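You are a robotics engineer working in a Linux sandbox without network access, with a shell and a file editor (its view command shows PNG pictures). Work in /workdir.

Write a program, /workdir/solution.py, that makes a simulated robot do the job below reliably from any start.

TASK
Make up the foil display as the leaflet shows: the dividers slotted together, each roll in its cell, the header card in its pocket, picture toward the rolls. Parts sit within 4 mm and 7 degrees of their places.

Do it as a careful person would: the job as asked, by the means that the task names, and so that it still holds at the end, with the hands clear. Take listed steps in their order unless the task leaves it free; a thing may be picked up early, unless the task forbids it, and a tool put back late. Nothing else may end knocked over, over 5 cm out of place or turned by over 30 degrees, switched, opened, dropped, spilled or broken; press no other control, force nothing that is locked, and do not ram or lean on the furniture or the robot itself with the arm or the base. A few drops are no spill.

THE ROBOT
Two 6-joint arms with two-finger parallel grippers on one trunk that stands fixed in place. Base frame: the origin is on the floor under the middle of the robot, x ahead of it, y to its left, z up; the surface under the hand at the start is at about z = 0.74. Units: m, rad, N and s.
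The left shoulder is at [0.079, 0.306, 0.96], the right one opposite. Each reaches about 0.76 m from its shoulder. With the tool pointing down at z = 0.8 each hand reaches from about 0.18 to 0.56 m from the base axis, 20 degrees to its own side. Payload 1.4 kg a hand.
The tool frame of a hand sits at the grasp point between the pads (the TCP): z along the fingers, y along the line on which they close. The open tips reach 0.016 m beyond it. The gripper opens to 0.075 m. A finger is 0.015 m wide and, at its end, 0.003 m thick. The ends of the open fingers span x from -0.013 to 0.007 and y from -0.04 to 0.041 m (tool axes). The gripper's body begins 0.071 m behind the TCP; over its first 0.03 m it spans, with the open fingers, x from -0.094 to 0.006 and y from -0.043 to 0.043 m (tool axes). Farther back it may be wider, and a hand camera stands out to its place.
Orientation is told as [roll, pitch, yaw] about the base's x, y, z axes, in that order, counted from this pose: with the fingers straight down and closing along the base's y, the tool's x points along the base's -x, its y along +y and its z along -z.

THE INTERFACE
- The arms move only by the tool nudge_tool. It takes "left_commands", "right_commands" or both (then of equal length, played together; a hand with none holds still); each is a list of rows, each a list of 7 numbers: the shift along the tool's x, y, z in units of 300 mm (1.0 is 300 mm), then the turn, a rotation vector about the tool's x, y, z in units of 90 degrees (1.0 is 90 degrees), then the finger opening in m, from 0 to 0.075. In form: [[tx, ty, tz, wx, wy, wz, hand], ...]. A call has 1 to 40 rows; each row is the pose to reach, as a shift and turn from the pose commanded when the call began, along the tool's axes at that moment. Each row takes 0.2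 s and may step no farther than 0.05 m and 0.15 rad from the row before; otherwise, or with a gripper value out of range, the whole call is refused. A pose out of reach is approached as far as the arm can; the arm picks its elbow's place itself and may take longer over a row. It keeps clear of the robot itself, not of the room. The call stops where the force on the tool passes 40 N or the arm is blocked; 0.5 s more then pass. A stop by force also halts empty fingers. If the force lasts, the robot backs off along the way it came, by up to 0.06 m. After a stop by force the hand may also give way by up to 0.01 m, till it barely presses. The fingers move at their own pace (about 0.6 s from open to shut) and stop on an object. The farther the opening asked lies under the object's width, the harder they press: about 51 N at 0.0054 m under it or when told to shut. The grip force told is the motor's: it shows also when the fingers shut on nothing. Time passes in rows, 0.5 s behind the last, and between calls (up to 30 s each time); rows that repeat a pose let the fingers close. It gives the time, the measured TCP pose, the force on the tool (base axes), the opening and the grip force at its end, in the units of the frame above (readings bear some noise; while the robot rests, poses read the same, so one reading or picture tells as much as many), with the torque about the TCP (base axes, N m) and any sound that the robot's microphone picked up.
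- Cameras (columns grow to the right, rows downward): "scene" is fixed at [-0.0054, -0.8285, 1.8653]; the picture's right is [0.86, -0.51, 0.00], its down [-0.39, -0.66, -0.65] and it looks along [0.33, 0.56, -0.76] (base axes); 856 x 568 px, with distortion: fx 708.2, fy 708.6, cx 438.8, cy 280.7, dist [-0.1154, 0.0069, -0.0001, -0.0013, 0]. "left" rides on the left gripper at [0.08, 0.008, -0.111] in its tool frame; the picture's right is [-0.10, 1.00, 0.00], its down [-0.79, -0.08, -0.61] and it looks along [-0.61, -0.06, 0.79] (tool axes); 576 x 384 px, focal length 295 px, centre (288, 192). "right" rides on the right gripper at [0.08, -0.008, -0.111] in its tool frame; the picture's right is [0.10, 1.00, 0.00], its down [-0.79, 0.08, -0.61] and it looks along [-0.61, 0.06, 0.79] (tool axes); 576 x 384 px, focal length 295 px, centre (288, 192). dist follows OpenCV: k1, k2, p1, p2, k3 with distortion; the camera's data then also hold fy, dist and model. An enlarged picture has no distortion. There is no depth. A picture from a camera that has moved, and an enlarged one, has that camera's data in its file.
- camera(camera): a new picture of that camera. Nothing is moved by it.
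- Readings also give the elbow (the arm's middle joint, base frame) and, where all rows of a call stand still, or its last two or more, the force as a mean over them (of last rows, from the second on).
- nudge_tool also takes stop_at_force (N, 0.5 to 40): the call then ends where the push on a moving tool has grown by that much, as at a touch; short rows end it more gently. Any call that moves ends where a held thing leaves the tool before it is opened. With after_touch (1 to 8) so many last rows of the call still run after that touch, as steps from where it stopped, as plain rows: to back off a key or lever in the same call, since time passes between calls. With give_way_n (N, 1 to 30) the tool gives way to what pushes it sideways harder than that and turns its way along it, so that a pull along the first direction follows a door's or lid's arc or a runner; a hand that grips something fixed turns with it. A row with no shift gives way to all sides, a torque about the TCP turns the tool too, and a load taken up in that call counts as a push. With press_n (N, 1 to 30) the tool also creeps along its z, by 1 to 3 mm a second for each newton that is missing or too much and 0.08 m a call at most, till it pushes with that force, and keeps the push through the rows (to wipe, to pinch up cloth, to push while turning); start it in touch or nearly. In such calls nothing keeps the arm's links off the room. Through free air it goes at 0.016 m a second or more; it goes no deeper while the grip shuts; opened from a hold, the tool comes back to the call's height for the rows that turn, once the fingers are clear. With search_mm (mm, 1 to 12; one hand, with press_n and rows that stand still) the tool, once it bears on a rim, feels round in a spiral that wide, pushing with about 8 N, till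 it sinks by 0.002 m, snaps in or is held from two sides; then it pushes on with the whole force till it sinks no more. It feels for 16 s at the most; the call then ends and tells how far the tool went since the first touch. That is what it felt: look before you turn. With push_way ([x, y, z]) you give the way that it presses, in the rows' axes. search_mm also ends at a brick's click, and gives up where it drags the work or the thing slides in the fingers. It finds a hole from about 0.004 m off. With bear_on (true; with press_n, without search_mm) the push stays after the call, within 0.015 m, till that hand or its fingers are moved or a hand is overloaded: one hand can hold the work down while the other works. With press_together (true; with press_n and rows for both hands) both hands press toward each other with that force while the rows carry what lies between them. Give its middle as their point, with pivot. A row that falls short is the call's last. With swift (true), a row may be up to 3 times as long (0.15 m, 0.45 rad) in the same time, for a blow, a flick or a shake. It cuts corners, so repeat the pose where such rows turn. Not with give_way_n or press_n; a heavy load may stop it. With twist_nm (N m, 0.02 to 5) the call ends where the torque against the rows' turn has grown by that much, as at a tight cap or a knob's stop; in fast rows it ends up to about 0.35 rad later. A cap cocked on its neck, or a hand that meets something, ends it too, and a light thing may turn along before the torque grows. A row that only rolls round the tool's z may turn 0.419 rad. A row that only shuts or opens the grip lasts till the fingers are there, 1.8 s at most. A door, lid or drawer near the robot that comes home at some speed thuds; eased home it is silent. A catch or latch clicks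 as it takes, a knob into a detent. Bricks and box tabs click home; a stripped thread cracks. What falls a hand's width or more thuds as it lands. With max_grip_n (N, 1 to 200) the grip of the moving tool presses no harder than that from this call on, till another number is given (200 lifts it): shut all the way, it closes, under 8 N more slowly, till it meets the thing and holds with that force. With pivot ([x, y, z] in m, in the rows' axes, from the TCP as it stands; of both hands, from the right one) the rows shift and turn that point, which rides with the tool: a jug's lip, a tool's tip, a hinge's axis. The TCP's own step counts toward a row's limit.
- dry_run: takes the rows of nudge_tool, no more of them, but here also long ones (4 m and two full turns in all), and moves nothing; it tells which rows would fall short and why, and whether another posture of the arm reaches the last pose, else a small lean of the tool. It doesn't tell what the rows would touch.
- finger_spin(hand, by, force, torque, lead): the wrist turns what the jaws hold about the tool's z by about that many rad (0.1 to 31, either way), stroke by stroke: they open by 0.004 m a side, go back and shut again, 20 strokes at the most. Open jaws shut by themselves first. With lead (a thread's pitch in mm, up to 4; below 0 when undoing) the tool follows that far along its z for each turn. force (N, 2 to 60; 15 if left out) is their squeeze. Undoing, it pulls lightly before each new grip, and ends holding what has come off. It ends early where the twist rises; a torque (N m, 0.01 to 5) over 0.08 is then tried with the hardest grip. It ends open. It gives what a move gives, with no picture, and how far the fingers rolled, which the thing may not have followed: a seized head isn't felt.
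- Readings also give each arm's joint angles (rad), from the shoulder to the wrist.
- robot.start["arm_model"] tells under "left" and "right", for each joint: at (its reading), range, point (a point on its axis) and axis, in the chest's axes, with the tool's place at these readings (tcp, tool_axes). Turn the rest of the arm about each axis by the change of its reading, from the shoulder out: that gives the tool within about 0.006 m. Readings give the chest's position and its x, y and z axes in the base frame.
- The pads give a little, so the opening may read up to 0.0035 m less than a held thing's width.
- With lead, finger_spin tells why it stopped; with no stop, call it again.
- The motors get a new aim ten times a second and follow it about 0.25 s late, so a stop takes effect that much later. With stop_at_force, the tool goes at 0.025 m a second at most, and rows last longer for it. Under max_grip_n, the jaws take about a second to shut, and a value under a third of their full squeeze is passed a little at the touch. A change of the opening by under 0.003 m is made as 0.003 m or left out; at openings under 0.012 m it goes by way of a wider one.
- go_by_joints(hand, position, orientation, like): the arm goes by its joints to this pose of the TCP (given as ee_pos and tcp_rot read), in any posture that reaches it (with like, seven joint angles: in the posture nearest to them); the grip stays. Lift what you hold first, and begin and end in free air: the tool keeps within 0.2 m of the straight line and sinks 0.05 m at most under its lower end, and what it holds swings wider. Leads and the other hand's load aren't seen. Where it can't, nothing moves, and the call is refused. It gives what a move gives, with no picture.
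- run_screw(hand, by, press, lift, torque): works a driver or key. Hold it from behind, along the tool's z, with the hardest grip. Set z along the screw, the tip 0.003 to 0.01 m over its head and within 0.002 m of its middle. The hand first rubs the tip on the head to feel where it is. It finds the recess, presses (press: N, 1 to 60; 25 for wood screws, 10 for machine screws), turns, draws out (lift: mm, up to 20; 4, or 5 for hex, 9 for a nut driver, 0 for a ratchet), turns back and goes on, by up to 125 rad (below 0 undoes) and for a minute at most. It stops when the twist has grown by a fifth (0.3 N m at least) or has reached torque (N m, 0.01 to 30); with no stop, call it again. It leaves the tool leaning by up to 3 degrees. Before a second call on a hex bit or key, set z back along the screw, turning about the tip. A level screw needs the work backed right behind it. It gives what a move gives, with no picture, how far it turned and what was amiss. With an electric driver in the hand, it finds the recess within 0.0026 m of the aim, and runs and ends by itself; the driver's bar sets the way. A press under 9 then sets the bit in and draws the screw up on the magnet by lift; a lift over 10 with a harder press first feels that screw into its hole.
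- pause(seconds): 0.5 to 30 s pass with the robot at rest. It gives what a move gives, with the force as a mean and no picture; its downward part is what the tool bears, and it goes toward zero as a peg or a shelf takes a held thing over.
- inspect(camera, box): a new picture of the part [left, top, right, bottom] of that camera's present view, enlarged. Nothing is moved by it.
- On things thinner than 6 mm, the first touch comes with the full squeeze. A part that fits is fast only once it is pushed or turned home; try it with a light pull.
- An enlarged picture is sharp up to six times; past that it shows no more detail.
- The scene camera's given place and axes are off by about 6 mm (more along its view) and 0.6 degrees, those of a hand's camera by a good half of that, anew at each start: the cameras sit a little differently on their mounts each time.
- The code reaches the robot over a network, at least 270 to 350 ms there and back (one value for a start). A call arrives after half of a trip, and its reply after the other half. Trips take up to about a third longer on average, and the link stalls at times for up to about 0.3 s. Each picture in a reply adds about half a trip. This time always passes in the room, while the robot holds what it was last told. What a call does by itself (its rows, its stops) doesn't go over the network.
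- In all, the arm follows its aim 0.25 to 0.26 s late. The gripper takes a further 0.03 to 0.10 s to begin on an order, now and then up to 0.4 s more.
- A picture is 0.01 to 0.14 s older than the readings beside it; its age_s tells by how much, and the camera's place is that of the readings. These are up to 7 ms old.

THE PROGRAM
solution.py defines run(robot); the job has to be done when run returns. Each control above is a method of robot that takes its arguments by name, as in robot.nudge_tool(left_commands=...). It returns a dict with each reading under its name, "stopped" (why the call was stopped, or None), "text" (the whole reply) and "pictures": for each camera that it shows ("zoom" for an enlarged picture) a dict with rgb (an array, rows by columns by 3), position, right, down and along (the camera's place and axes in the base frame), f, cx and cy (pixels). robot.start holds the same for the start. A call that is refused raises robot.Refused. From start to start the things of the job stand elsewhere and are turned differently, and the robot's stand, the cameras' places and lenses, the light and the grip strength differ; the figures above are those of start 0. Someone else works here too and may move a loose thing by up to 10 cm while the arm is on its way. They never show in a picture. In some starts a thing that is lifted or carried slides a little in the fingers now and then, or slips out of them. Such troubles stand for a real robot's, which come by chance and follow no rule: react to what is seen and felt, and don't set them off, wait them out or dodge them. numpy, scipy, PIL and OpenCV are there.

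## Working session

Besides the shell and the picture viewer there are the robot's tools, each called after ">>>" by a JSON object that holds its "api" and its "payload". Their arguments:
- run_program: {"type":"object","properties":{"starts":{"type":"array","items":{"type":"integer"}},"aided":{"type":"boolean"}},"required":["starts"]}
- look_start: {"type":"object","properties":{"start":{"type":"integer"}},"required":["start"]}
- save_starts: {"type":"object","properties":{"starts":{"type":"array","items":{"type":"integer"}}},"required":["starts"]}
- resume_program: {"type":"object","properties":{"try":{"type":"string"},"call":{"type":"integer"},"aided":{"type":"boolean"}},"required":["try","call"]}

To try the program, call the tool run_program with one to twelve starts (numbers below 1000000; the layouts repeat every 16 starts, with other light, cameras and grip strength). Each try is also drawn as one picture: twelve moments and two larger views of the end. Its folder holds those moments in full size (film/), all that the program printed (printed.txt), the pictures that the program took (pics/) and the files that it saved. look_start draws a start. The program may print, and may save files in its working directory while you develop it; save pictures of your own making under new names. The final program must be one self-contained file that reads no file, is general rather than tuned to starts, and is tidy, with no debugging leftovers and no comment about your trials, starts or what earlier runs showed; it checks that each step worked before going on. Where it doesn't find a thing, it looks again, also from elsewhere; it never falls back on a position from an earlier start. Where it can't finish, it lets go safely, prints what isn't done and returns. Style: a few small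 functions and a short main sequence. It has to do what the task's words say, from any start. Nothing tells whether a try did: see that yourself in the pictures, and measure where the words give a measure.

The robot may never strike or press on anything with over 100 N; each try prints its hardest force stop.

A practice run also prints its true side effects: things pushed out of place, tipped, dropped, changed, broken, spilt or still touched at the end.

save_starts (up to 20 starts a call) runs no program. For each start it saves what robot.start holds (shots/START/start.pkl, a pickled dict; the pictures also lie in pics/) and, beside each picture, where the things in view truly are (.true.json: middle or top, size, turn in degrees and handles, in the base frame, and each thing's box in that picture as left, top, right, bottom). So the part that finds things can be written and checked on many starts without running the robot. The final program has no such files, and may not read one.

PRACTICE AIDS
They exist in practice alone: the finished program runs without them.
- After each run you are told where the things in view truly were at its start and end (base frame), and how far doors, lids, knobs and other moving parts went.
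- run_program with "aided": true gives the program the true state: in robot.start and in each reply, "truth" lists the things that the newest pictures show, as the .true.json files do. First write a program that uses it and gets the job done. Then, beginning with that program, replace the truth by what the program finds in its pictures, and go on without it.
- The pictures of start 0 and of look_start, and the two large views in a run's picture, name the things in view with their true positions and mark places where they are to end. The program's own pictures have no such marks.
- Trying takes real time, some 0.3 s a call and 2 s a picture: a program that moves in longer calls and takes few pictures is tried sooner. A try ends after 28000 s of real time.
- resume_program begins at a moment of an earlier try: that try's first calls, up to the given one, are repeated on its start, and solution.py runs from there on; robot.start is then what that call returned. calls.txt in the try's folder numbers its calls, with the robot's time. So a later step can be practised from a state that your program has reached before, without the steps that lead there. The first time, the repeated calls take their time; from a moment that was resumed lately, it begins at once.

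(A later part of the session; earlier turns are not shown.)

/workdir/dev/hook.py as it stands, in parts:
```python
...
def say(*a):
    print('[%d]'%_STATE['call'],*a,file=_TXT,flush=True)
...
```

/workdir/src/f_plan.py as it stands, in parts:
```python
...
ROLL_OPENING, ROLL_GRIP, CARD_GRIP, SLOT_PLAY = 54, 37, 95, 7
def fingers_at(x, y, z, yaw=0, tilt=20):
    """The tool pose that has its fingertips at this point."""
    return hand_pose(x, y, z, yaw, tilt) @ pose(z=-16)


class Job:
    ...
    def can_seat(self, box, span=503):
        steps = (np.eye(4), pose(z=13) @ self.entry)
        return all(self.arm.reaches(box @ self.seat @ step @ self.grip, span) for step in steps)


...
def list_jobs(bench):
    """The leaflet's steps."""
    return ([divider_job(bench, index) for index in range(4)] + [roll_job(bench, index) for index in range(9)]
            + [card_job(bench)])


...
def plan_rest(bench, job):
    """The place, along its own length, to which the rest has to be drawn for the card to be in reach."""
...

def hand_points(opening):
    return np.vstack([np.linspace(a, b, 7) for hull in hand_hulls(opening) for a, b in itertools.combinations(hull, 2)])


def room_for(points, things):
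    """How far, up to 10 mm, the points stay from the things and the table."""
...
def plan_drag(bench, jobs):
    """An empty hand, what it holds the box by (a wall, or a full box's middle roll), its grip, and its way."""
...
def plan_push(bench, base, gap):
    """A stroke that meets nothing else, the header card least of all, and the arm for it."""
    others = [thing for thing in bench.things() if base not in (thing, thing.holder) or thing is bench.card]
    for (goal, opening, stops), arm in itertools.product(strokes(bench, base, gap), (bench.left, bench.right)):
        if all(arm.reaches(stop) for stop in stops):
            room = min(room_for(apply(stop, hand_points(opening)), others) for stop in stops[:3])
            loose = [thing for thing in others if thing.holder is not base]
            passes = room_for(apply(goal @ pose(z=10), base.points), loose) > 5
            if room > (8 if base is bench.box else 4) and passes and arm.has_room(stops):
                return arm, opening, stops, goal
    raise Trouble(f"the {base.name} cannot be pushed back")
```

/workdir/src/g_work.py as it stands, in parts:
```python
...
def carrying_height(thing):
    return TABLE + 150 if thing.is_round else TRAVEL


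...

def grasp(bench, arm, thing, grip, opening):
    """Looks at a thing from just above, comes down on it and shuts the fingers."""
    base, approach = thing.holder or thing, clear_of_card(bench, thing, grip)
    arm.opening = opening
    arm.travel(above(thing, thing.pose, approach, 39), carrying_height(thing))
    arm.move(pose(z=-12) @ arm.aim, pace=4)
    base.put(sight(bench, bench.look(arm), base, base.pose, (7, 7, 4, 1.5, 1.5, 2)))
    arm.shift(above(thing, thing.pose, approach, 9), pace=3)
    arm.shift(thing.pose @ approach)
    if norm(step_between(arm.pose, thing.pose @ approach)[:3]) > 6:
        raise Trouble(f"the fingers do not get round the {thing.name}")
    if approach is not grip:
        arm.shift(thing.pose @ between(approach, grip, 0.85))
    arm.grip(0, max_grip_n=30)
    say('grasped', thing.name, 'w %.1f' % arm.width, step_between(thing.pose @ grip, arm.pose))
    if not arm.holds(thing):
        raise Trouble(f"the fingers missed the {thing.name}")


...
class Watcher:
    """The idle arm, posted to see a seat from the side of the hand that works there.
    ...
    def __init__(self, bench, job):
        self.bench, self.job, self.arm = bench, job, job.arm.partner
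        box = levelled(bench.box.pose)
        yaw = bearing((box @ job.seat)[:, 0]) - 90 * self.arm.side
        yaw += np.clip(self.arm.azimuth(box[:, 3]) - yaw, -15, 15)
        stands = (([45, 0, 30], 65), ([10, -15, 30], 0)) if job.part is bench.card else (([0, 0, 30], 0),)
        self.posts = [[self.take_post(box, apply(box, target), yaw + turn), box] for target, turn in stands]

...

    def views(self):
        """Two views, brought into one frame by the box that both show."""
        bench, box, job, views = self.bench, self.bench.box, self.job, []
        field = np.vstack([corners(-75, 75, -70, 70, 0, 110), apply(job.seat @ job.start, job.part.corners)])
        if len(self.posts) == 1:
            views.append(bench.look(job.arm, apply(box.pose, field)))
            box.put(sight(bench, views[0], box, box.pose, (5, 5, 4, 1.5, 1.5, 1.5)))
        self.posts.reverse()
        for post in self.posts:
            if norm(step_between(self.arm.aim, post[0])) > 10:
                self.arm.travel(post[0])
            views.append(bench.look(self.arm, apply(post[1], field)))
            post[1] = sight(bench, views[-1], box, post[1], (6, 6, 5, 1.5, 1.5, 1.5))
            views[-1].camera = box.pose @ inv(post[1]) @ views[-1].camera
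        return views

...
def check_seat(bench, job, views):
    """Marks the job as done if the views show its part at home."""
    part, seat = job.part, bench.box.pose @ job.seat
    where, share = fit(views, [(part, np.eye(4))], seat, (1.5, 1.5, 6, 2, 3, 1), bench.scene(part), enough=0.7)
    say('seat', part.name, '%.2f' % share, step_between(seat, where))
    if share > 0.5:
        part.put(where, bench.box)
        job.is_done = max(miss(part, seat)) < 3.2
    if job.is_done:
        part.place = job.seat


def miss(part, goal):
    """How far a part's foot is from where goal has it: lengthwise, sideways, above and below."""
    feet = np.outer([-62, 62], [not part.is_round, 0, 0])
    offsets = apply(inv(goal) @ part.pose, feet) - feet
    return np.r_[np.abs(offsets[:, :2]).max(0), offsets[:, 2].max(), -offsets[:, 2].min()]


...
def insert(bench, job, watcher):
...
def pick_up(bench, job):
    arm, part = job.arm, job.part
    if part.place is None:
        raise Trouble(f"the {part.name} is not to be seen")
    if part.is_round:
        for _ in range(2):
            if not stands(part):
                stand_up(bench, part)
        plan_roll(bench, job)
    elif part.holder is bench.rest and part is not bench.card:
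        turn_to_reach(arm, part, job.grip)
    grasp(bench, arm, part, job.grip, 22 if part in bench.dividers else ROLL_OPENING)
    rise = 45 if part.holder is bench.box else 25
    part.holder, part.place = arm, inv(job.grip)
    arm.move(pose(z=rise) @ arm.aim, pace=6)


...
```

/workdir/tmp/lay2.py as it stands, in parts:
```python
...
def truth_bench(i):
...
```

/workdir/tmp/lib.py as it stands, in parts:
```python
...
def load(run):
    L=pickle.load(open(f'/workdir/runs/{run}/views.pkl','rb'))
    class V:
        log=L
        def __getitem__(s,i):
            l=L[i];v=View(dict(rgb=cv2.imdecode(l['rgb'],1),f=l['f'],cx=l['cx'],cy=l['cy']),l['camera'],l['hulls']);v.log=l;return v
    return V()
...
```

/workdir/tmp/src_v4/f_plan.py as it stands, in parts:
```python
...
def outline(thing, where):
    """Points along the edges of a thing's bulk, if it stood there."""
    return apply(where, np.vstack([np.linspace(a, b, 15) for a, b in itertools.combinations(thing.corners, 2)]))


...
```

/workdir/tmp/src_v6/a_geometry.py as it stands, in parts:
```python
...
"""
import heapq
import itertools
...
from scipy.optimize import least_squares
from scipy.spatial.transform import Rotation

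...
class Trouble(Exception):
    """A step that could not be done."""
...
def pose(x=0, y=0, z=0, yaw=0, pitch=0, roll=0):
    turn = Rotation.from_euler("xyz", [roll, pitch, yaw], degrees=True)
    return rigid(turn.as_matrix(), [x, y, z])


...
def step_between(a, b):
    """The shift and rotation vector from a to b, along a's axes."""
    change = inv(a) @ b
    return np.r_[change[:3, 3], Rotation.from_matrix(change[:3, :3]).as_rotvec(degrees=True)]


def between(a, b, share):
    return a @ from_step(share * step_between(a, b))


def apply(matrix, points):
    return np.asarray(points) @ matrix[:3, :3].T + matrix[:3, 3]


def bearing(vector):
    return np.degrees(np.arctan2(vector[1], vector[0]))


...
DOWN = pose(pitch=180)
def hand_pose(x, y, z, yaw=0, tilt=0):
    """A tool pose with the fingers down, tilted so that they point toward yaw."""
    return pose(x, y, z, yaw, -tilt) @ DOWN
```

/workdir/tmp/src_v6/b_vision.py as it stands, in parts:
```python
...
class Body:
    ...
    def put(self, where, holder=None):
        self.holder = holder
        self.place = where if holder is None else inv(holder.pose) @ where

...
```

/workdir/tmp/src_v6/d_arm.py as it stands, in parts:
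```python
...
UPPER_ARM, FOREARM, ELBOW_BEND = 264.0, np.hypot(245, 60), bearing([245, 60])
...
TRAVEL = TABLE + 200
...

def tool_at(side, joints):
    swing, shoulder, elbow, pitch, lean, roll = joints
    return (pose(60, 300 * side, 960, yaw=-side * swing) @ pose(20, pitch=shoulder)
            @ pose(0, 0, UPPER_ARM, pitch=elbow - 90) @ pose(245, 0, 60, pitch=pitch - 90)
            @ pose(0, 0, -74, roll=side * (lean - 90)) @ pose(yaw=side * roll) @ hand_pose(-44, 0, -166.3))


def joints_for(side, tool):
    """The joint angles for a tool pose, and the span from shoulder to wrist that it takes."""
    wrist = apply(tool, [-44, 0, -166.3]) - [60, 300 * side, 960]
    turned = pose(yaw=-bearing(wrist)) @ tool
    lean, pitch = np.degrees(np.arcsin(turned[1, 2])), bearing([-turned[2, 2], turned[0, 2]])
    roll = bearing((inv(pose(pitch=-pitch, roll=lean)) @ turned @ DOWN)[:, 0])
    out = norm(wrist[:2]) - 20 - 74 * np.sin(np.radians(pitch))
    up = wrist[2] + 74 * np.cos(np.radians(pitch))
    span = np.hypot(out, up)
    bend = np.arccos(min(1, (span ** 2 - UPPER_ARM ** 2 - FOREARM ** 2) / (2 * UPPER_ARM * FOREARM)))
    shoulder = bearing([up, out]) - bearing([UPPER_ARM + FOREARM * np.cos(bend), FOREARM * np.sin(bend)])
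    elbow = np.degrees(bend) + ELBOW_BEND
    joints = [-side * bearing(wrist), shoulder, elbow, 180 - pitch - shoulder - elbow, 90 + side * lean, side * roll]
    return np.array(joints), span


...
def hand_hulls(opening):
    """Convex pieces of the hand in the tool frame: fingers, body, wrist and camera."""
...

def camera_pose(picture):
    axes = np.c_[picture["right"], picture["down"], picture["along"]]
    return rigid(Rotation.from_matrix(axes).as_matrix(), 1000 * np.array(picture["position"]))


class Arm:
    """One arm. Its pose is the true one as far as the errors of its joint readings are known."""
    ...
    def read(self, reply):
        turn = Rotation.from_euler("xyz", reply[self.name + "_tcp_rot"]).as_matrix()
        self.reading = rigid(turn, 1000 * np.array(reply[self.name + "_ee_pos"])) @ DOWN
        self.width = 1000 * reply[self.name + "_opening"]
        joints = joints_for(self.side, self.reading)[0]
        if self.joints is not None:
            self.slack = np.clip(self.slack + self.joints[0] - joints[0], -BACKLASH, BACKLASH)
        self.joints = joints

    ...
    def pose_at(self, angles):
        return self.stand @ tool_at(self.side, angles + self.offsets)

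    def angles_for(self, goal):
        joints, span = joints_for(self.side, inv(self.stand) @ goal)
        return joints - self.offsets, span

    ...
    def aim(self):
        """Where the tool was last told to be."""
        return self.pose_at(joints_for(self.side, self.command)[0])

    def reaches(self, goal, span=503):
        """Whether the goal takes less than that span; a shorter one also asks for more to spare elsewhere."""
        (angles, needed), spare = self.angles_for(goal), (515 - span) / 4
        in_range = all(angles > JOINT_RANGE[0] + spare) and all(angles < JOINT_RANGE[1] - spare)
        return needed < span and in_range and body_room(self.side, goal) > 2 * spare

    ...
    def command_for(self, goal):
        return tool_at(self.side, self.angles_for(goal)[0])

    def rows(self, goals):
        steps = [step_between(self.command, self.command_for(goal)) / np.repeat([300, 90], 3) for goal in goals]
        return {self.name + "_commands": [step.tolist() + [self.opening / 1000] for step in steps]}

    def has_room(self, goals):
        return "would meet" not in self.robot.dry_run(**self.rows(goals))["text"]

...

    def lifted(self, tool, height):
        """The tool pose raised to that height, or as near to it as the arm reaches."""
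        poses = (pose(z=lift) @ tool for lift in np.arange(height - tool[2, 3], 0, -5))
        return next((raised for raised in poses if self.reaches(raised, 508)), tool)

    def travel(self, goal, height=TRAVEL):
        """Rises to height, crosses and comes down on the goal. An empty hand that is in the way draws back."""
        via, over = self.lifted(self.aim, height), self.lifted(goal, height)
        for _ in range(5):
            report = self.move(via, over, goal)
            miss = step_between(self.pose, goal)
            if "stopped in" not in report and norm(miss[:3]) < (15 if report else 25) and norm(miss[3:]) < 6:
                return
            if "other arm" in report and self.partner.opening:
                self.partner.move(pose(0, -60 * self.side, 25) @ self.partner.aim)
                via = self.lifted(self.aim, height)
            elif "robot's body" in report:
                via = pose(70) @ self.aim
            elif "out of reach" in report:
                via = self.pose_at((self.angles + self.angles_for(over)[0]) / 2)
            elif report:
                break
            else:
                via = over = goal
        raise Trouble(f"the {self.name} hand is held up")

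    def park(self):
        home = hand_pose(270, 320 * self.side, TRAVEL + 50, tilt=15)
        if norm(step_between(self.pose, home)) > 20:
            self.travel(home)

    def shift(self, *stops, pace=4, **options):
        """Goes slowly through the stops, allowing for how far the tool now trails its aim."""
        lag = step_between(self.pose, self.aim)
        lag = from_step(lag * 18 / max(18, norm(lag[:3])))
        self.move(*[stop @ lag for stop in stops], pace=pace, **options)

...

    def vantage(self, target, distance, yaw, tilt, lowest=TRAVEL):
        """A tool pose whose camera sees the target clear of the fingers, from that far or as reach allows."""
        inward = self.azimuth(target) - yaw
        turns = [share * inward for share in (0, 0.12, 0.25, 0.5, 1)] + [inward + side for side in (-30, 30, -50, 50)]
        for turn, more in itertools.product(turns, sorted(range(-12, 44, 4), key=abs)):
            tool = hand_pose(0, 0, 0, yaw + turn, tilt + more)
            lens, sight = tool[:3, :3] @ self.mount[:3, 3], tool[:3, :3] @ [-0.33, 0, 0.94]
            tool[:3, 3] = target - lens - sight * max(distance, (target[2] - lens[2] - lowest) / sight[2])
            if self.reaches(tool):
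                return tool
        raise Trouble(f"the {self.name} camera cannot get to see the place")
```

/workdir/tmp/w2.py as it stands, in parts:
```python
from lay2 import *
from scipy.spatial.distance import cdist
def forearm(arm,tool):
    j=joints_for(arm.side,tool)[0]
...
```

```bash
cd /workdir && cp -r src tmp/src_v7 && python3 - <<'E'
def sub(f,a,b):
    f='src/'+f;s=open(f).read(); assert s.count(a)==1,(f,a,s.count(a)); open(f,'w').write(s.replace(a,b))
def cut(f,a,b,new):
    f='src/'+f;s=open(f).read(); i=s.index(a);j=s.index(b,i); open(f,'w').write(s[:i]+new+s[j:])
sub('a_geometry.py','from scipy.spatial.transform','from scipy.spatial.distance import cdist\nfrom scipy.spatial.transform')
cut('d_arm.py','def tool_at(','def joints_for','''def elbow_at(side, joints):
    swing, shoulder, elbow = joints[:3]
    return pose(60, 300 * side, 960, yaw=-side * swing) @ pose(20, pitch=shoulder) @ pose(z=UPPER_ARM, pitch=elbow - 90)


def tool_at(side, joints):
    pitch, lean, roll = joints[3:]
    return (elbow_at(side, joints) @ pose(245, 0, 60, pitch=pitch - 90) @ pose(0, 0, -74, roll=side * (lean - 90))
            @ pose(yaw=side * roll) @ hand_pose(-44, 0, -166.3))


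''')
hp='''def hand_points(opening):
    return np.vstack([np.linspace(a, b, 7) for hull in hand_hulls(opening) for a, b in itertools.combinations(hull, 2)])


'''
sub('f_plan.py',hp,'')
sub('d_arm.py','def camera_pose(',hp+'def camera_pose(')
sub('d_arm.py','''        self.width = 1000 * reply[self.name + "_opening"]
''','''        self.width, self.posture = 1000 * reply[self.name + "_opening"], reply[self.name + "_joint angles"]
''')
cut('d_arm.py','    def has_room(','    def lifted(','''    def path(self, stops, pace):
        """Tool poses, one a row, along straight lines through the stops at pace mm a row."""
        goals = [self.aim]
        for stop in stops:
            start, step = goals[-1], step_between(goals[-1], stop)
            count = int(max(norm(step[:3]) / pace, norm(step[3:]) / min(pace / 2, 6)) + 0.999)
            goals += [between(start, stop, (row + 1) / count) for row in range(count)]
        return goals[1:] or goals

    def hindrance(self, stops):
        """The robot's report on a way through the stops that would fall short, else nothing."""
        goals = self.path(stops, 30)
        text = self.robot.dry_run(**self.rows(goals[::-1 - len(goals) // 41][::-1]))["text"]
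        return text if "fall short" in text else ""

    def settle(self):
        """Makes the place where the tool has come to rest its commanded pose."""
        self.command = self.reading
        angles = Rotation.from_matrix((self.reading @ DOWN)[:3, :3]).as_euler("xyz")
        with contextlib.suppress(self.robot.Refused):
            self.read(self.robot.go_by_joints(hand=self.name, position=(self.reading[:3, 3] / 1000).tolist(),
                                              orientation=angles.tolist(), like=list(self.posture)))

    def follow(self, goals, **options):
        """Runs through tool poses, one a row; gives the robot's report if it did not get through."""
        for first in range(0, len(goals), 40):
            reply = self.robot.nudge_tool(**self.rows(goals[first:first + 40]), **options)
            self.read(reply)
            if reply["stopped"] or "out of reach" in reply["text"]:
                self.settle()
                if "left the tool" in reply["text"]:
                    raise Trouble(f"something slipped from the {self.name} hand")
                return reply["text"]
            self.command = self.command_for(goals[:first + 40][-1])
        return ""

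    def move(self, *stops, pace=30, **options):
        """Goes through the stops and comes to rest."""
        goals = self.path(stops, pace)
        return self.follow(goals + goals[-1:] * (4 if pace > 10 else 1), **options)

''')
cut('d_arm.py','    def travel(','    def park(','''    def way_to(self, goal, height, inland):
        """Stops that rise to height, cross and come down on the goal. An empty hand that is in the way draws back."""
        up, over = self.lifted(self.aim, height), self.lifted(goal, height)
        halfway = self.pose_at((self.angles + self.angles_for(over)[0]) / 2)
        starts = [[up], [up, halfway], [up, pose(70) @ up], [pose(70, 0, 40) @ self.aim]]
        if up[0, 3] < inland:
            starts.insert(0, [up, pose(inland - up[0, 3]) @ up])
        for _ in range(5):
            reports = []
            for start in starts:
                reports.append(self.hindrance(start + [over, goal]))
                if not reports[-1]:
                    return start + [over, goal]
            if not (self.partner.opening and any("other arm" in report for report in reports)):
                break
            self.partner.move(pose(0, -60 * self.side, 25) @ self.partner.aim)
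        for start, report in zip(starts, reports):
            if "would meet" not in report:
                return start + [over, goal]
        raise Trouble(f"the {self.name} hand has no free way")

    def travel(self, goal, height=TRAVEL, inland=-np.inf):
        """Goes to the goal at that height, after first moving out to x = inland."""
        report = self.move(*self.way_to(goal, height, inland))
        if report and ("stopped in" in report or norm(step_between(self.pose, goal)) > 16):
            raise Trouble(f"the {self.name} hand is held up")

''')
sub('d_arm.py','''    def vantage(''','''    def outline(self, tool):
        """Points on the open hand and round the forearm, with the tool at that pose."""
        sleeve = [(x, 40 * np.cos(angle), 60 + 40 * np.sin(angle)) for x in range(60, 290, 20) for angle in range(6)]
        elbow = elbow_at(self.side, self.angles_for(tool)[0])
        return np.vstack([apply(tool, hand_points(75)[::3]), apply(elbow, sleeve)])

    def vantage(''')
sub('a_geometry.py','import heapq','import contextlib\nimport heapq')
sub('f_plan.py','''        if all(arm.reaches(stop) for stop in stops):''','''        if arm.opening and all(arm.reaches(stop) for stop in stops):''')
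sub('f_plan.py','and passes and arm.has_room(stops):','and passes and not arm.hindrance([arm.lifted(stops[0], TRAVEL)] + stops):')
cut('g_work.py','        self.posts = [[','    def views(','''        self.posts = [[self.plan_post(box, apply(box, target), yaw + turn), box] for target, turn in stands]
        self.arm.opening = 75
        self.arm.travel(self.posts[-1][0])

    def plan_post(self, box, target, yaw):
        """The first post that keeps well clear of the working arm, or else the clearest."""
        job, options = self.job, []
        worker = np.vstack([job.arm.outline(box @ job.seat @ pose(z=z) @ job.grip) for z in (0, job.entry[2, 3] + 15)])
        for distance, outward in ((430, 0), (470, 0), (430, 15), (470, 15), (430, 30), (470, 30)):
            with contextlib.suppress(Trouble):
                post = self.arm.vantage(target, distance, yaw - outward * self.arm.side, 28)
                options.append((min(cdist(self.arm.outline(post), worker).min(), 35), post))
        if not options:
            raise Trouble(f"the {self.arm.name} camera cannot get to see the box")
        return max(options, key=lambda option: option[0])[1]

''')
sub('g_work.py','''    arm.shift(thing.pose @ approach)
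    if norm(step_between(arm.pose, thing.pose @ approach)[:3]) > 6:
        raise Trouble(f"the fingers do not get round the {thing.name}")
''','''    if not reach_round(arm, thing.pose @ approach):
        raise Trouble(f"the fingers do not get round the {thing.name}")
''')
sub('g_work.py','''def grasp(''','''def reach_round(arm, goal):
    """Lowers the open fingers to the goal, and once more if they stray without landing; tells if they are there."""
    arm.shift(goal)
    for _ in range(2):
        gap = (arm.pose - goal)[:3, 3]
        if norm(gap) > 4.5 and gap[2] < 10:
            arm.shift(pose(z=13) @ goal, goal, pace=3)
    return norm((arm.pose - goal)[:3, 3]) < 6.5


def grasp(''')
sub('g_work.py','max(miss(part, seat)) < 3.2','max(miss(part, seat)[:3]) < 3.2')
sub('g_work.py','''    arm, part = job.arm, job.part
    watcher = Watcher(bench, job)
    arm.travel(bench.box.pose @ job.seat @ pose(z=15) @ job.entry @ job.grip, carrying_height(part))
''','''    """Carries the part to the box, a roll well away from the table's edge, and seats it."""
    arm, part = job.arm, job.part
    watcher = Watcher(bench, job)
    arm.travel(bench.box.pose @ job.seat @ pose(z=15) @ job.entry @ job.grip, carrying_height(part), 440 * part.is_round)
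''')
E
grep -n "has_room" src/*.py; ./mkfinal.sh;  awk 'length>120{print FILENAME": "FNR": "$0}' solution.py; python3 -c "
import pickle;s=pickle.load(open('shots/0/start.pkl','rb'));print([k for k in s], s['left_joint angles'])"
```

```text
solution.py: 1178:             if room > (8 if base is bench.box else 4) and passes and not arm.hindrance([arm.lifted(stops[0], TRAVEL)] + stops):
solution.py: 1452:     arm.travel(bench.box.pose @ job.seat @ pose(z=15) @ job.entry @ job.grip, carrying_height(part), 440 * part.is_round)
['stopped', 'text', 'clock', 'left_ee_pos', 'left_tcp_rot', 'left_ft_force', 'left_ft_torque', 'left_opening', 'left_grasp_force', 'left_joint angles', 'left_elbow', 'right_ee_pos', 'right_tcp_rot', 'right_ft_force', 'right_ft_torque', 'right_opening', 'right_grasp_force', 'right_joint angles', 'right_elbow', 'chest position', 'chest axes', 'pictures', 'arm_model'] [-0.319, 0.108, 0.0, 1.705, 1.34, 1.578, -0.311]
```

```bash
cd /workdir && python3 - <<'E'
def sub(f,a,b):
    f='src/'+f;s=open(f).read(); assert s.count(a)==1,(f,a,s.count(a)); open(f,'w').write(s.replace(a,b))
sub('f_plan.py','not arm.hindrance([arm.lifted(stops[0], TRAVEL)] + stops):','"would meet" not in arm.hindrance(stops):')
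sub('g_work.py','''    arm.travel(bench.box.pose @ job.seat @ pose(z=15) @ job.entry @ job.grip, carrying_height(part), 440 * part.is_round)
''','''    goal = bench.box.pose @ job.seat @ pose(z=15) @ job.entry @ job.grip
    arm.travel(goal, carrying_height(part), inland=440 if part.is_round else 0)
''')
sub('d_arm.py','inland=-np.inf','inland=0')
E
cat >> dev/hook.py <<'E'
_hind=Arm.hindrance
def _hi(s,stops):
    r=_hind(s,stops)
    if r: say('HIND',s.name,len(stops),s.aim[:3,3],stops[-1][:3,3],r[:150])
    return r
Arm.hindrance=_hi
_post=Watcher.plan_post
def _pp(s,box,target,yaw):
    p=_post(s,box,target,yaw);j=s.job
    w=np.vstack([j.arm.outline(box@j.seat@pose(z=z)@j.grip) for z in(0,j.entry[2,3]+15)])
    say('post',p[:3,3],'dist %.0f turn %.0f gap %.0f'%(norm((p@s.arm.mount)[:3,3]-target),bearing(p[:,2])-yaw,cdist(s.arm.outline(p),w).min()));return p
Watcher.plan_post=_pp
E
cd tmp; cat > w3.py <<'E'
from lay2 import *
Arm.travel=lambda s,*a,**k:None
for i in map(int,sys.argv[1:]):
    b=truth_bench(i);J=list_jobs(b);r0=b.rest.pose
    r=plan_rest(b,J[-1]);b.rest.put(r@pose(-5*(norm(r-r0)>5)))
    if not all(j.can_seat(b.box.pose,497) for j in J):
        arm,thing,grip,W=plan_drag(b,J);b.box.put(W[-1])
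    box=b.box.pose;o='';t0=time.time()
    for j in J:
        if j.part.is_round:
            for t in range(20,56,5):
                j.grip=fingers_at(0,0,ROLL_GRIP,tilt=t)
                if j.can_seat(box,495):break
        W=Watcher(b,j);w=np.vstack([j.arm.outline(box@j.seat@pose(z=z)@j.grip) for z in(0,j.entry[2,3]+15)])
        for p,_ in W.posts: o+=' %d/%d'%(cdist(W.arm.outline(p),w).min(),bearing((inv(box@j.seat)@p)[:,2]))
    print(i,box[:2,3],'%.0f'%bearing(box[:,0]),o,'%.1fs'%(time.time()-t0),flush=True)
E
python3 w3.py 0 1 2 3 5 6 8 9 11 14 15; cd ..; ./mk.sh
```

```text
0 [417.  -8.] 29  95/100 59/100 56/67 93/67 48/-105 76/-105 105/-105 37/-105 69/-105 101/-105 49/-105 53/-105 93/-105 124/157 126/100 3.9s
1 [426.  19.] 26  93/105 55/105 58/67 94/67 58/-105 89/-105 113/-105 43/-105 74/-105 108/-105 48/-105 53/-105 92/-105 61/153 123/105 4.0s
2 [402.  30.] 9  71/105 43/105 63/75 103/75 75/-92 100/-92 128/-92 53/-92 82/-92 112/-92 47/-107 60/-92 93/-92 63/169 106/105 4.1s
3 [443.  25.] 37  86/93 55/93 58/57 85/57 39/-105 71/-105 101/-105 50/-105 55/-105 87/-105 49/-105 53/-105 87/-105 65/141 126/93 4.2s
5 [442.  31.] 31  88/99 57/99 99/67 137/67 53/-105 84/-105 115/-105 64/-105 65/-105 98/-105 47/-105 52/-105 92/-105 62/148 126/99 4.2s
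6 [396.  70.] -9  44/105 43/120 68/75 106/75 68/-74 90/-74 112/-74 40/-74 58/-74 79/-74 60/-90 61/-90 46/-74 62/170 55/105 4.0s
8 [401.  21.] 11  75/105 46/105 63/75 102/75 73/-95 100/-95 129/-95 54/-95 83/-95 114/-95 46/-110 58/-95 93/-95 63/169 112/105 4.3s
9 [367.  55.] 10  73/105 50/105 64/75 103/75 41/-93 66/-93 94/-93 35/-108 45/-93 75/-93 50/-123 52/-108 50/-93 50/169 81/105 4.0s
11 [440.  69.] 23  79/105 50/105 82/75 123/75 75/-99 98/-99 129/-99 51/-99 82/-99 107/-99 46/-114 56/-99 93/-99 108/162 118/105 4.0s
14 [358. 112.] 13  64/105 47/105 65/74 104/74 80/-120 47/-90 74/-90 61/-120 93/-120 50/-90 47/-120 85/-120 127/-120 59/178 57/105 4.1s
15 [394.   6.] 25  96/105 55/105 59/74 100/74 61/-104 90/-104 120/-104 43/-104 74/-104 111/-104 49/-104 53/-104 93/-104 67/162 124/105 4.2s
```

>>> {"api": "run_program", "payload": {"starts": [54,59,62,48,73,70,66,78], "aided": true}}

```text
start 54: the program ran to its end; ended at 1638 s after 848 calls; force stops 0; side effects: none; picture: runs/047_start54/film.png
truly, at the start (base frame, m): display box middle [0.436, 0.02, 0.762], turned -124.0 degrees; slotted divider middle [0.391, 0.29, 0.766], turned -93.0 degrees; slotted divider middle [0.436, 0.287, 0.766], turned -93.0 degrees; slotted divider middle [0.481, 0.285, 0.766], turned -93.0 degrees; slotted divider middle [0.526, 0.282, 0.766], turned -93.0 degrees; header card middle [0.568, 0.28, 0.821], turned -93.0 degrees; gold foil roll middle [0.455, -0.321, 0.772], turned -66.0 degrees; silver foil roll middle [0.292, -0.115, 0.772], turned -105.0 degrees; orange foil roll middle [0.55, -0.245, 0.772], turned -89.0 degrees; red foil roll middle [0.302, -0.19, 0.772], turned -59.0 degrees; pink foil roll middle [0.571, -0.179, 0.772], turned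 -100.0 degrees; purple foil roll middle [0.385, -0.136, 0.772], turned -68.0 degrees; blue foil roll middle [0.35, -0.255, 0.772], turned -79.0 degrees; green foil roll middle [0.567, -0.316, 0.772], turned -102.0 degrees; black foil roll middle [0.481, -0.184, 0.772], turned -116.0 degrees; slotted rest middle [0.481, 0.285, 0.749], turned -93.0 degrees
truly, at the end (base frame, m): display box middle [0.43, 0.04, 0.762], turned -111.0 degrees; slotted divider middle [0.446, 0.034, 0.764], turned -111.0 degrees; slotted divider middle [0.406, 0.05, 0.764], turned -111.0 degrees; slotted divider middle [0.418, 0.022, 0.764], turned -22.0 degrees; slotted divider middle [0.433, 0.062, 0.764], turned -20.0 degrees; header card middle [0.381, -0.085, 0.76], turned -22.0 degrees; gold foil roll middle [0.48, 0.068, 0.776], turned -40.0 degrees; silver foil roll middle [0.467, 0.029, 0.776], turned -143.0 degrees; orange foil roll middle [0.449, -0.014, 0.776], turned -60.0 degrees; red foil roll middle [0.443, 0.082, 0.776], turned -78.0 degrees; pink foil roll middle [0.424, 0.041, 0.776], turned -89.0 degrees; purple foil roll middle [0.409, 0.004, 0.776], turned -68.0 degrees; blue foil roll middle [0.402, 0.097, 0.776], turned -62.0 degrees; green foil roll middle [0.386, 0.057, 0.776], turned -81.0 degrees; black foil roll middle [0.372, 0.02, 0.776], turned -102.0 degrees; slotted rest middle [0.45, 0.287, 0.749], turned -94.0 degrees
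Trying again: the silver roll is not where it was.
Trying again: the red roll is not to be seen.
Trying again: the right hand has no free way.
Trying again: the right hand has no free way.
Trying again: the right hand has no free way.
Trying again: the right hand has no free way.
Trying again: the right hand has no free way.
Trying again: the right hand has no free way.
Stopped: the header card could not be put in.
Not put in: header card.

start 59: the program ran to its end; ended at 1483 s after 762 calls; force stops 0; side effects: none; picture: runs/047_start59/film.png
truly, at the start (base frame, m): display box middle [0.51, 0.069, 0.762], turned -102.0 degrees; slotted divider middle [0.412, 0.279, 0.766], turned -63.0 degrees; slotted divider middle [0.452, 0.299, 0.766], turned -63.0 degrees; slotted divider middle [0.492, 0.32, 0.766], turned -63.0 degrees; slotted divider middle [0.532, 0.34, 0.766], turned -63.0 degrees; header card middle [0.57, 0.36, 0.821], turned -63.0 degrees; gold foil roll middle [0.476, -0.269, 0.772], turned -88.0 degrees; silver foil roll middle [0.385, -0.12, 0.772], turned -70.0 degrees; orange foil roll middle [0.624, -0.081, 0.772], turned -70.0 degrees; red foil roll middle [0.373, -0.275, 0.772], turned -86.0 degrees; pink foil roll middle [0.636, 0.002, 0.772], turned -96.0 degrees; purple foil roll middle [0.532, -0.147, 0.772], turned -79.0 degrees; blue foil roll middle [0.29, -0.122, 0.772], turned -96.0 degrees; green foil roll middle [0.626, -0.21, 0.772], turned -55.0 degrees; black foil roll middle [0.472, -0.141, 0.772], turned -85.0 degrees; slotted rest middle [0.492, 0.32, 0.749], turned -63.0 degrees
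truly, at the end (base frame, m): display box middle [0.505, 0.062, 0.762], turned -93.0 degrees; slotted divider middle [0.522, 0.062, 0.764], turned -93.0 degrees; slotted divider middle [0.48, 0.064, 0.764], turned -94.0 degrees; slotted divider middle [0.499, 0.041, 0.764], turned -4.0 degrees; slotted divider middle [0.502, 0.084, 0.764], turned -3.0 degrees; header card middle [0.569, 0.058, 0.819], turned -93.0 degrees; gold foil roll middle [0.547, 0.102, 0.776], turned -49.0 degrees; silver foil roll middle [0.542, 0.061, 0.776], turned -62.0 degrees; orange foil roll middle [0.54, 0.017, 0.776], turned -53.0 degrees; red foil roll middle [0.505, 0.104, 0.776], turned -126.0 degrees; pink foil roll middle [0.501, 0.062, 0.776], turned -76.0 degrees; purple foil roll middle [0.5, 0.022, 0.776], turned -53.0 degrees; blue foil roll middle [0.461, 0.107, 0.776], turned -103.0 degrees; green foil roll middle [0.46, 0.065, 0.776], turned -22.0 degrees; black foil roll middle [0.457, 0.022, 0.776], turned -66.0 degrees; slotted rest middle [0.49, 0.312, 0.749], turned -64.0 degrees
Trying again: something slipped from the right hand.
The display is made up.

start 62: the program ran to its end; ended at 1837 s after 950 calls; force stops 0; side effects: none; picture: runs/047_start62/film.png
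truly, at the start (base frame, m): display box middle [0.578, 0.012, 0.762], turned -117.0 degrees; slotted divider middle [0.418, 0.285, 0.766], turned -119.0 degrees; slotted divider middle [0.458, 0.263, 0.766], turned -119.0 degrees; slotted divider middle [0.497, 0.241, 0.766], turned -119.0 degrees; slotted divider middle [0.536, 0.22, 0.766], turned -119.0 degrees; header card middle [0.574, 0.199, 0.821], turned -119.0 degrees; gold foil roll middle [0.532, -0.343, 0.772], turned -117.0 degrees; silver foil roll middle [0.367, -0.155, 0.772], turned -114.0 degrees; orange foil roll middle [0.705, -0.119, 0.772], turned -86.0 degrees; red foil roll middle [0.365, -0.244, 0.772], turned -95.0 degrees; pink foil roll middle [0.645, -0.141, 0.772], turned -74.0 degrees; purple foil roll middle [0.609, -0.244, 0.772], turned -91.0 degrees; blue foil roll middle [0.47, -0.252, 0.772], turned -62.0 degrees; green foil roll middle [0.672, -0.286, 0.772], turned -96.0 degrees; black foil roll middle [0.518, -0.175, 0.772], turned -105.0 degrees; small letter t block middle [0.42, 0.54, 0.752], turned -98.0 degrees
truly, at the end (base frame, m): display box middle [0.568, 0.01, 0.762], turned -117.0 degrees; slotted divider middle [0.584, 0.003, 0.764], turned 63.0 degrees; slotted divider middle [0.545, 0.021, 0.764], turned 63.0 degrees; slotted divider middle [0.555, -0.007, 0.764], turned 155.0 degrees; slotted divider middle [0.574, 0.031, 0.764], turned -24.0 degrees; header card middle [0.679, -0.062, 0.741], turned -27.0 degrees; gold foil roll middle [0.623, 0.032, 0.776], turned -98.0 degrees; silver foil roll middle [0.602, -0.006, 0.776], turned -122.0 degrees; orange foil roll middle [0.583, -0.046, 0.776], turned -86.0 degrees; red foil roll middle [0.584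, 0.05, 0.776], turned -86.0 degrees; pink foil roll middle [0.564, 0.013, 0.776], turned -53.0 degrees; purple foil roll middle [0.544, -0.026, 0.776], turned -80.0 degrees; blue foil roll middle [0.545, 0.065, 0.776], turned -51.0 degrees; green foil roll middle [0.525, 0.031, 0.776], turned -80.0 degrees; black foil roll middle [0.508, -0.008, 0.776], turned -103.0 degrees; slotted rest middle [0.489, 0.252, 0.749], turned -118.0 degrees
Trying again: the divider 1 does not go in.
Trying again: the divider 2 does not go in.
Trying again: the right hand has no free way.
Trying again: the right hand has no free way.
Trying again: the right hand has no free way.
Trying again: the left hand is held up.
Trying again: the right hand has no free way.
Trying again: the right hand has no free way.
Stopped: the header card could not be put in.
Not put in: header card.

start 48: the program ran to its end; ended at 1417 s after 697 calls; force stops 0; side effects: none; picture: runs/047_start48/film.png
truly, at the start (base frame, m): display box middle [0.467, -0.068, 0.762], turned -76.0 degrees; slotted divider middle [0.436, 0.237, 0.766], turned -94.0 degrees; slotted divider middle [0.481, 0.233, 0.766], turned -94.0 degrees; slotted divider middle [0.526, 0.23, 0.766], turned -94.0 degrees; slotted divider middle [0.571, 0.227, 0.766], turned -94.0 degrees; header card middle [0.613, 0.224, 0.821], turned -94.0 degrees; gold foil roll middle [0.456, -0.346, 0.772], turned -104.0 degrees; silver foil roll middle [0.386, -0.201, 0.772], turned -101.0 degrees; orange foil roll middle [0.628, -0.21, 0.772], turned -84.0 degrees; red foil roll middle [0.331, -0.389, 0.772], turned -82.0 degrees; pink foil roll middle [0.608, -0.15, 0.772], turned -75.0 degrees; purple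 foil roll middle [0.545, -0.216, 0.772], turned -58.0 degrees; blue foil roll middle [0.311, -0.168, 0.772], turned -101.0 degrees; green foil roll middle [0.596, -0.386, 0.772], turned -122.0 degrees; black foil roll middle [0.45, -0.208, 0.772], turned -118.0 degrees; small letter t block middle [0.37, 0.49, 0.752], turned -98.0 degrees
truly, at the end (base frame, m): display box middle [0.452, -0.075, 0.762], turned -74.0 degrees; slotted divider middle [0.468, -0.069, 0.764], turned -74.0 degrees; slotted divider middle [0.427, -0.081, 0.764], turned -74.0 degrees; slotted divider middle [0.454, -0.096, 0.764], turned 16.0 degrees; slotted divider middle [0.442, -0.055, 0.764], turned 17.0 degrees; header card middle [0.513, -0.056, 0.819], turned -73.0 degrees; gold foil roll middle [0.476, -0.023, 0.776], turned -34.0 degrees; silver foil roll middle [0.489, -0.06, 0.776], turned -66.0 degrees; orange foil roll middle [0.501, -0.106, 0.776], turned -43.0 degrees; red foil roll middle [0.436, -0.034, 0.776], turned -3.0 degrees; pink foil roll middle [0.448, -0.076, 0.776], turned -29.0 degrees; purple foil roll middle [0.46, -0.118, 0.776], turned -6.0 degrees; blue foil roll middle [0.395, -0.048, 0.776], turned -73.0 degrees; green foil roll middle [0.407, -0.086, 0.776], turned -52.0 degrees; black foil roll middle [0.419, -0.129, 0.776], turned -73.0 degrees; small letter t block middle [0.37, 0.49, 0.752], turned -98.0 degrees
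The display is made up.

start 73: the program ran to its end; ended at 1678 s after 801 calls; force stops 1, the hardest at 40 N; side effects: none; picture: runs/047_start73/film.png
truly, at the start (base frame, m): display box middle [0.447, -0.025, 0.762], turned -125.0 degrees; slotted divider middle [0.313, 0.302, 0.766], turned -116.0 degrees; slotted divider middle [0.353, 0.282, 0.766], turned -116.0 degrees; slotted divider middle [0.394, 0.263, 0.766], turned -116.0 degrees; slotted divider middle [0.434, 0.243, 0.766], turned -116.0 degrees; header card middle [0.473, 0.225, 0.821], turned -116.0 degrees; gold foil roll middle [0.488, -0.353, 0.772], turned -76.0 degrees; silver foil roll middle [0.391, -0.158, 0.772], turned -93.0 degrees; orange foil roll middle [0.566, -0.25, 0.772], turned -76.0 degrees; red foil roll middle [0.285, -0.312, 0.772], turned -67.0 degrees; pink foil roll middle [0.583, -0.05, 0.772], turned -118.0 degrees; purple foil roll middle [0.578, -0.163, 0.772], turned -68.0 degrees; blue foil roll middle [0.299, -0.222, 0.772], turned -98.0 degrees; green foil roll middle [0.662, -0.225, 0.772], turned -64.0 degrees; black foil roll middle [0.461, -0.181, 0.772], turned -118.0 degrees; small letter t block middle [0.37, 0.54, 0.752], turned -98.0 degrees
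truly, at the end (base frame, m): display box middle [0.433, -0.029, 0.762], turned -126.0 degrees; slotted divider middle [0.447, -0.038, 0.764], turned 53.0 degrees; slotted divider middle [0.412, -0.013, 0.764], turned 54.0 degrees; slotted divider middle [0.417, -0.043, 0.764], turned -35.0 degrees; slotted divider middle [0.442, -0.009, 0.764], turned -36.0 degrees; header card middle [0.486, -0.066, 0.819], turned -126.0 degrees; gold foil roll middle [0.49, -0.015, 0.776], turned -61.0 degrees; silver foil roll middle [0.466, -0.05, 0.776], turned -109.0 degrees; orange foil roll middle [0.439, -0.086, 0.776], turned -72.0 degrees; red foil roll middle [0.456, 0.008, 0.776], turned -2.0 degrees; pink foil roll middle [0.429, -0.027, 0.776], turned -141.0 degrees; purple foil roll middle [0.402, -0.059, 0.776], turned -75.0 degrees; blue foil roll middle [0.422, 0.034, 0.776], turned -138.0 degrees; green foil roll middle [0.394, -0.002, 0.776], turned -71.0 degrees; black foil roll middle [0.369, -0.035, 0.776], turned -127.0 degrees; slotted rest middle [0.387, 0.276, 0.749], turned -114.0 degrees
Trying again: the divider 1 does not go in.
The display is made up.

start 70: the program ran to its end; ended at 1338 s after 704 calls; force stops 1, the hardest at 45 N; side effects: none; picture: runs/047_start70/film.png
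truly, at the start (base frame, m): display box middle [0.436, 0.02, 0.762], turned -124.0 degrees; slotted divider middle [0.391, 0.29, 0.766], turned -93.0 degrees; slotted divider middle [0.436, 0.287, 0.766], turned -93.0 degrees; slotted divider middle [0.481, 0.285, 0.766], turned -93.0 degrees; slotted divider middle [0.526, 0.282, 0.766], turned -93.0 degrees; header card middle [0.568, 0.28, 0.821], turned -93.0 degrees; gold foil roll middle [0.455, -0.321, 0.772], turned -66.0 degrees; silver foil roll middle [0.292, -0.115, 0.772], turned -105.0 degrees; orange foil roll middle [0.55, -0.245, 0.772], turned -89.0 degrees; red foil roll middle [0.302, -0.19, 0.772], turned -59.0 degrees; pink foil roll middle [0.571, -0.179, 0.772], turned -100.0 degrees; purple foil roll middle [0.385, -0.136, 0.772], turned -68.0 degrees; blue foil roll middle [0.35, -0.255, 0.772], turned -79.0 degrees; green foil roll middle [0.567, -0.316, 0.772], turned -102.0 degrees; black foil roll middle [0.481, -0.184, 0.772], turned -116.0 degrees; small letter t block middle [0.37, 0.54, 0.752], turned -98.0 degrees
truly, at the end (base frame, m): display box middle [0.427, 0.04, 0.762], turned -111.0 degrees; slotted divider middle [0.443, 0.033, 0.764], turned -111.0 degrees; slotted divider middle [0.404, 0.049, 0.764], turned -111.0 degrees; slotted divider middle [0.415, 0.021, 0.764], turned -22.0 degrees; slotted divider middle [0.431, 0.061, 0.764], turned -21.0 degrees; header card middle [0.584, 0.039, 0.78], turned -113.0 degrees; gold foil roll middle [0.479, 0.066, 0.776], turned -38.0 degrees; silver foil roll middle [0.464, 0.027, 0.776], turned -131.0 degrees; orange foil roll middle [0.448, -0.013, 0.776], turned -62.0 degrees; red foil roll middle [0.439, 0.082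, 0.776], turned -84.0 degrees; pink foil roll middle [0.423, 0.039, 0.776], turned -83.0 degrees; purple foil roll middle [0.408, 0.002, 0.776], turned -73.0 degrees; blue foil roll middle [0.398, 0.097, 0.776], turned -65.0 degrees; green foil roll middle [0.384, 0.056, 0.776], turned -77.0 degrees; black foil roll middle [0.37, 0.016, 0.776], turned -109.0 degrees; slotted rest middle [0.449, 0.288, 0.749], turned -94.0 degrees
Trying again: the red roll is not where it was.
Trying again: the right hand has no free way.
Trying again: the right hand has no free way.
Trying again: the right hand has no free way.
Trying again: the right hand has no free way.
Trying again: the right hand has no free way.
Trying again: the right hand has no free way.
Stopped: the header card could not be put in.
Not put in: header card.

start 66: the program ran to its end; ended at 1537 s after 711 calls; force stops 0; side effects: none; picture: runs/047_start66/film.png
truly, at the start (base frame, m): display box middle [0.492, -0.02, 0.762], turned -126.0 degrees; slotted divider middle [0.465, 0.206, 0.766], turned -98.0 degrees; slotted divider middle [0.509, 0.2, 0.766], turned -98.0 degrees; slotted divider middle [0.554, 0.193, 0.766], turned -98.0 degrees; slotted divider middle [0.598, 0.187, 0.766], turned -98.0 degrees; header card middle [0.64, 0.181, 0.821], turned -98.0 degrees; gold foil roll middle [0.519, -0.313, 0.772], turned -112.0 degrees; silver foil roll middle [0.355, -0.126, 0.772], turned -119.0 degrees; orange foil roll middle [0.616, -0.237, 0.772], turned -83.0 degrees; red foil roll middle [0.328, -0.201, 0.772], turned -96.0 degrees; pink foil roll middle [0.666, -0.041, 0.772], turned -101.0 degrees; purple foil roll middle [0.423, -0.161, 0.772],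 turned -110.0 degrees; blue foil roll middle [0.384, -0.243, 0.772], turned -95.0 degrees; green foil roll middle [0.594, -0.331, 0.772], turned -54.0 degrees; black foil roll middle [0.643, -0.138, 0.772], turned -58.0 degrees; small letter t block middle [0.42, 0.54, 0.752], turned -98.0 degrees
truly, at the end (base frame, m): display box middle [0.482, -0.022, 0.762], turned -125.0 degrees; slotted divider middle [0.496, -0.032, 0.764], turned -125.0 degrees; slotted divider middle [0.461, -0.007, 0.764], turned -125.0 degrees; slotted divider middle [0.466, -0.036, 0.764], turned -37.0 degrees; slotted divider middle [0.491, -0.002, 0.764], turned -38.0 degrees; header card middle [0.536, -0.059, 0.819], turned -125.0 degrees; gold foil roll middle [0.536, -0.012, 0.776], turned -79.0 degrees; silver foil roll middle [0.514, -0.046, 0.776], turned -141.0 degrees; orange foil roll middle [0.489, -0.079, 0.776], turned -78.0 degrees; red foil roll middle [0.504, 0.016, 0.776], turned -109.0 degrees; pink foil roll middle [0.477, -0.019, 0.776], turned -96.0 degrees; purple foil roll middle [0.455, -0.054, 0.776], turned -121.0 degrees; blue foil roll middle [0.467, 0.042, 0.776], turned -92.0 degrees; green foil roll middle [0.445, 0.006, 0.776], turned -35.0 degrees; black foil roll middle [0.419, -0.029, 0.776], turned -65.0 degrees; small letter t block middle [0.42, 0.54, 0.752], turned -98.0 degrees
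Trying again: the gold roll is not where it was.
The display is made up.

start 78: the program ran to its end; ended at 615 s after 361 calls; force stops 0; side effects: none; picture: runs/047_start78/film.png
truly, at the start (base frame, m): display box middle [0.578, 0.012, 0.762], turned -117.0 degrees; slotted divider middle [0.418, 0.285, 0.766], turned -119.0 degrees; slotted divider middle [0.458, 0.263, 0.766], turned -119.0 degrees; slotted divider middle [0.497, 0.241, 0.766], turned -119.0 degrees; slotted divider middle [0.536, 0.22, 0.766], turned -119.0 degrees; header card middle [0.574, 0.199, 0.821], turned -119.0 degrees; gold foil roll middle [0.532, -0.343, 0.772], turned -117.0 degrees; silver foil roll middle [0.367, -0.155, 0.772], turned -114.0 degrees; orange foil roll middle [0.705, -0.119, 0.772], turned -86.0 degrees; red foil roll middle [0.365, -0.244, 0.772], turned -95.0 degrees; pink foil roll middle [0.645, -0.141, 0.772], turned -74.0 degrees; purple foil roll middle [0.609, -0.244, 0.772], turned -91.0 degrees; blue foil roll middle [0.47, -0.252, 0.772], turned -62.0 degrees; green foil roll middle [0.672, -0.286, 0.772], turned -96.0 degrees; black foil roll middle [0.518, -0.175, 0.772], turned -105.0 degrees; slotted rest middle [0.497, 0.241, 0.749], turned -119.0 degrees
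truly, at the end (base frame, m): display box middle [0.392, 0.117, 0.762], turned -93.0 degrees; slotted divider middle [0.407, -0.043, 0.76], turned 136.0 degrees; slotted divider middle [0.451, 0.267, 0.766], turned -118.0 degrees; slotted divider middle [0.491, 0.246, 0.766], turned -118.0 degrees; slotted divider middle [0.531, 0.225, 0.766], turned -118.0 degrees; header card middle [0.57, 0.203, 0.821], turned -118.0 degrees; gold foil roll middle [0.532, -0.343, 0.772], turned -117.0 degrees; silver foil roll middle [0.367, -0.155, 0.772], turned -114.0 degrees; orange foil roll middle [0.705, -0.119, 0.772], turned -86.0 degrees; red foil roll middle [0.365, -0.244, 0.772], turned -95.0 degrees; pink foil roll middle [0.645, -0.141, 0.772], turned -74.0 degrees; purple foil roll middle [0.609, -0.244, 0.772], turned -91.0 degrees; blue foil roll middle [0.47, -0.252, 0.772], turned -62.0 degrees; green foil roll middle [0.672, -0.286, 0.772], turned -96.0 degrees; black foil roll middle [0.518, -0.175, 0.772], turned -105.0 degrees; slotted rest middle [0.491, 0.246, 0.749], turned -118.0 degrees
Trying again: the divider 1 does not go in.
Trying again: the right hand is held up.
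Trying again: the right hand is held up.
Trying again: the right hand is held up.
Trying again: the right hand is held up.
Trying again: the right hand is held up.
Stopped: the divider 1 could not be put in.
Not done: the box cannot be pushed back.
Not put in: divider 1, divider 2, divider 3, divider 4, gold roll, silver roll, orange roll, red roll, pink roll, purple roll, blue roll, green roll, black roll, header card.
```

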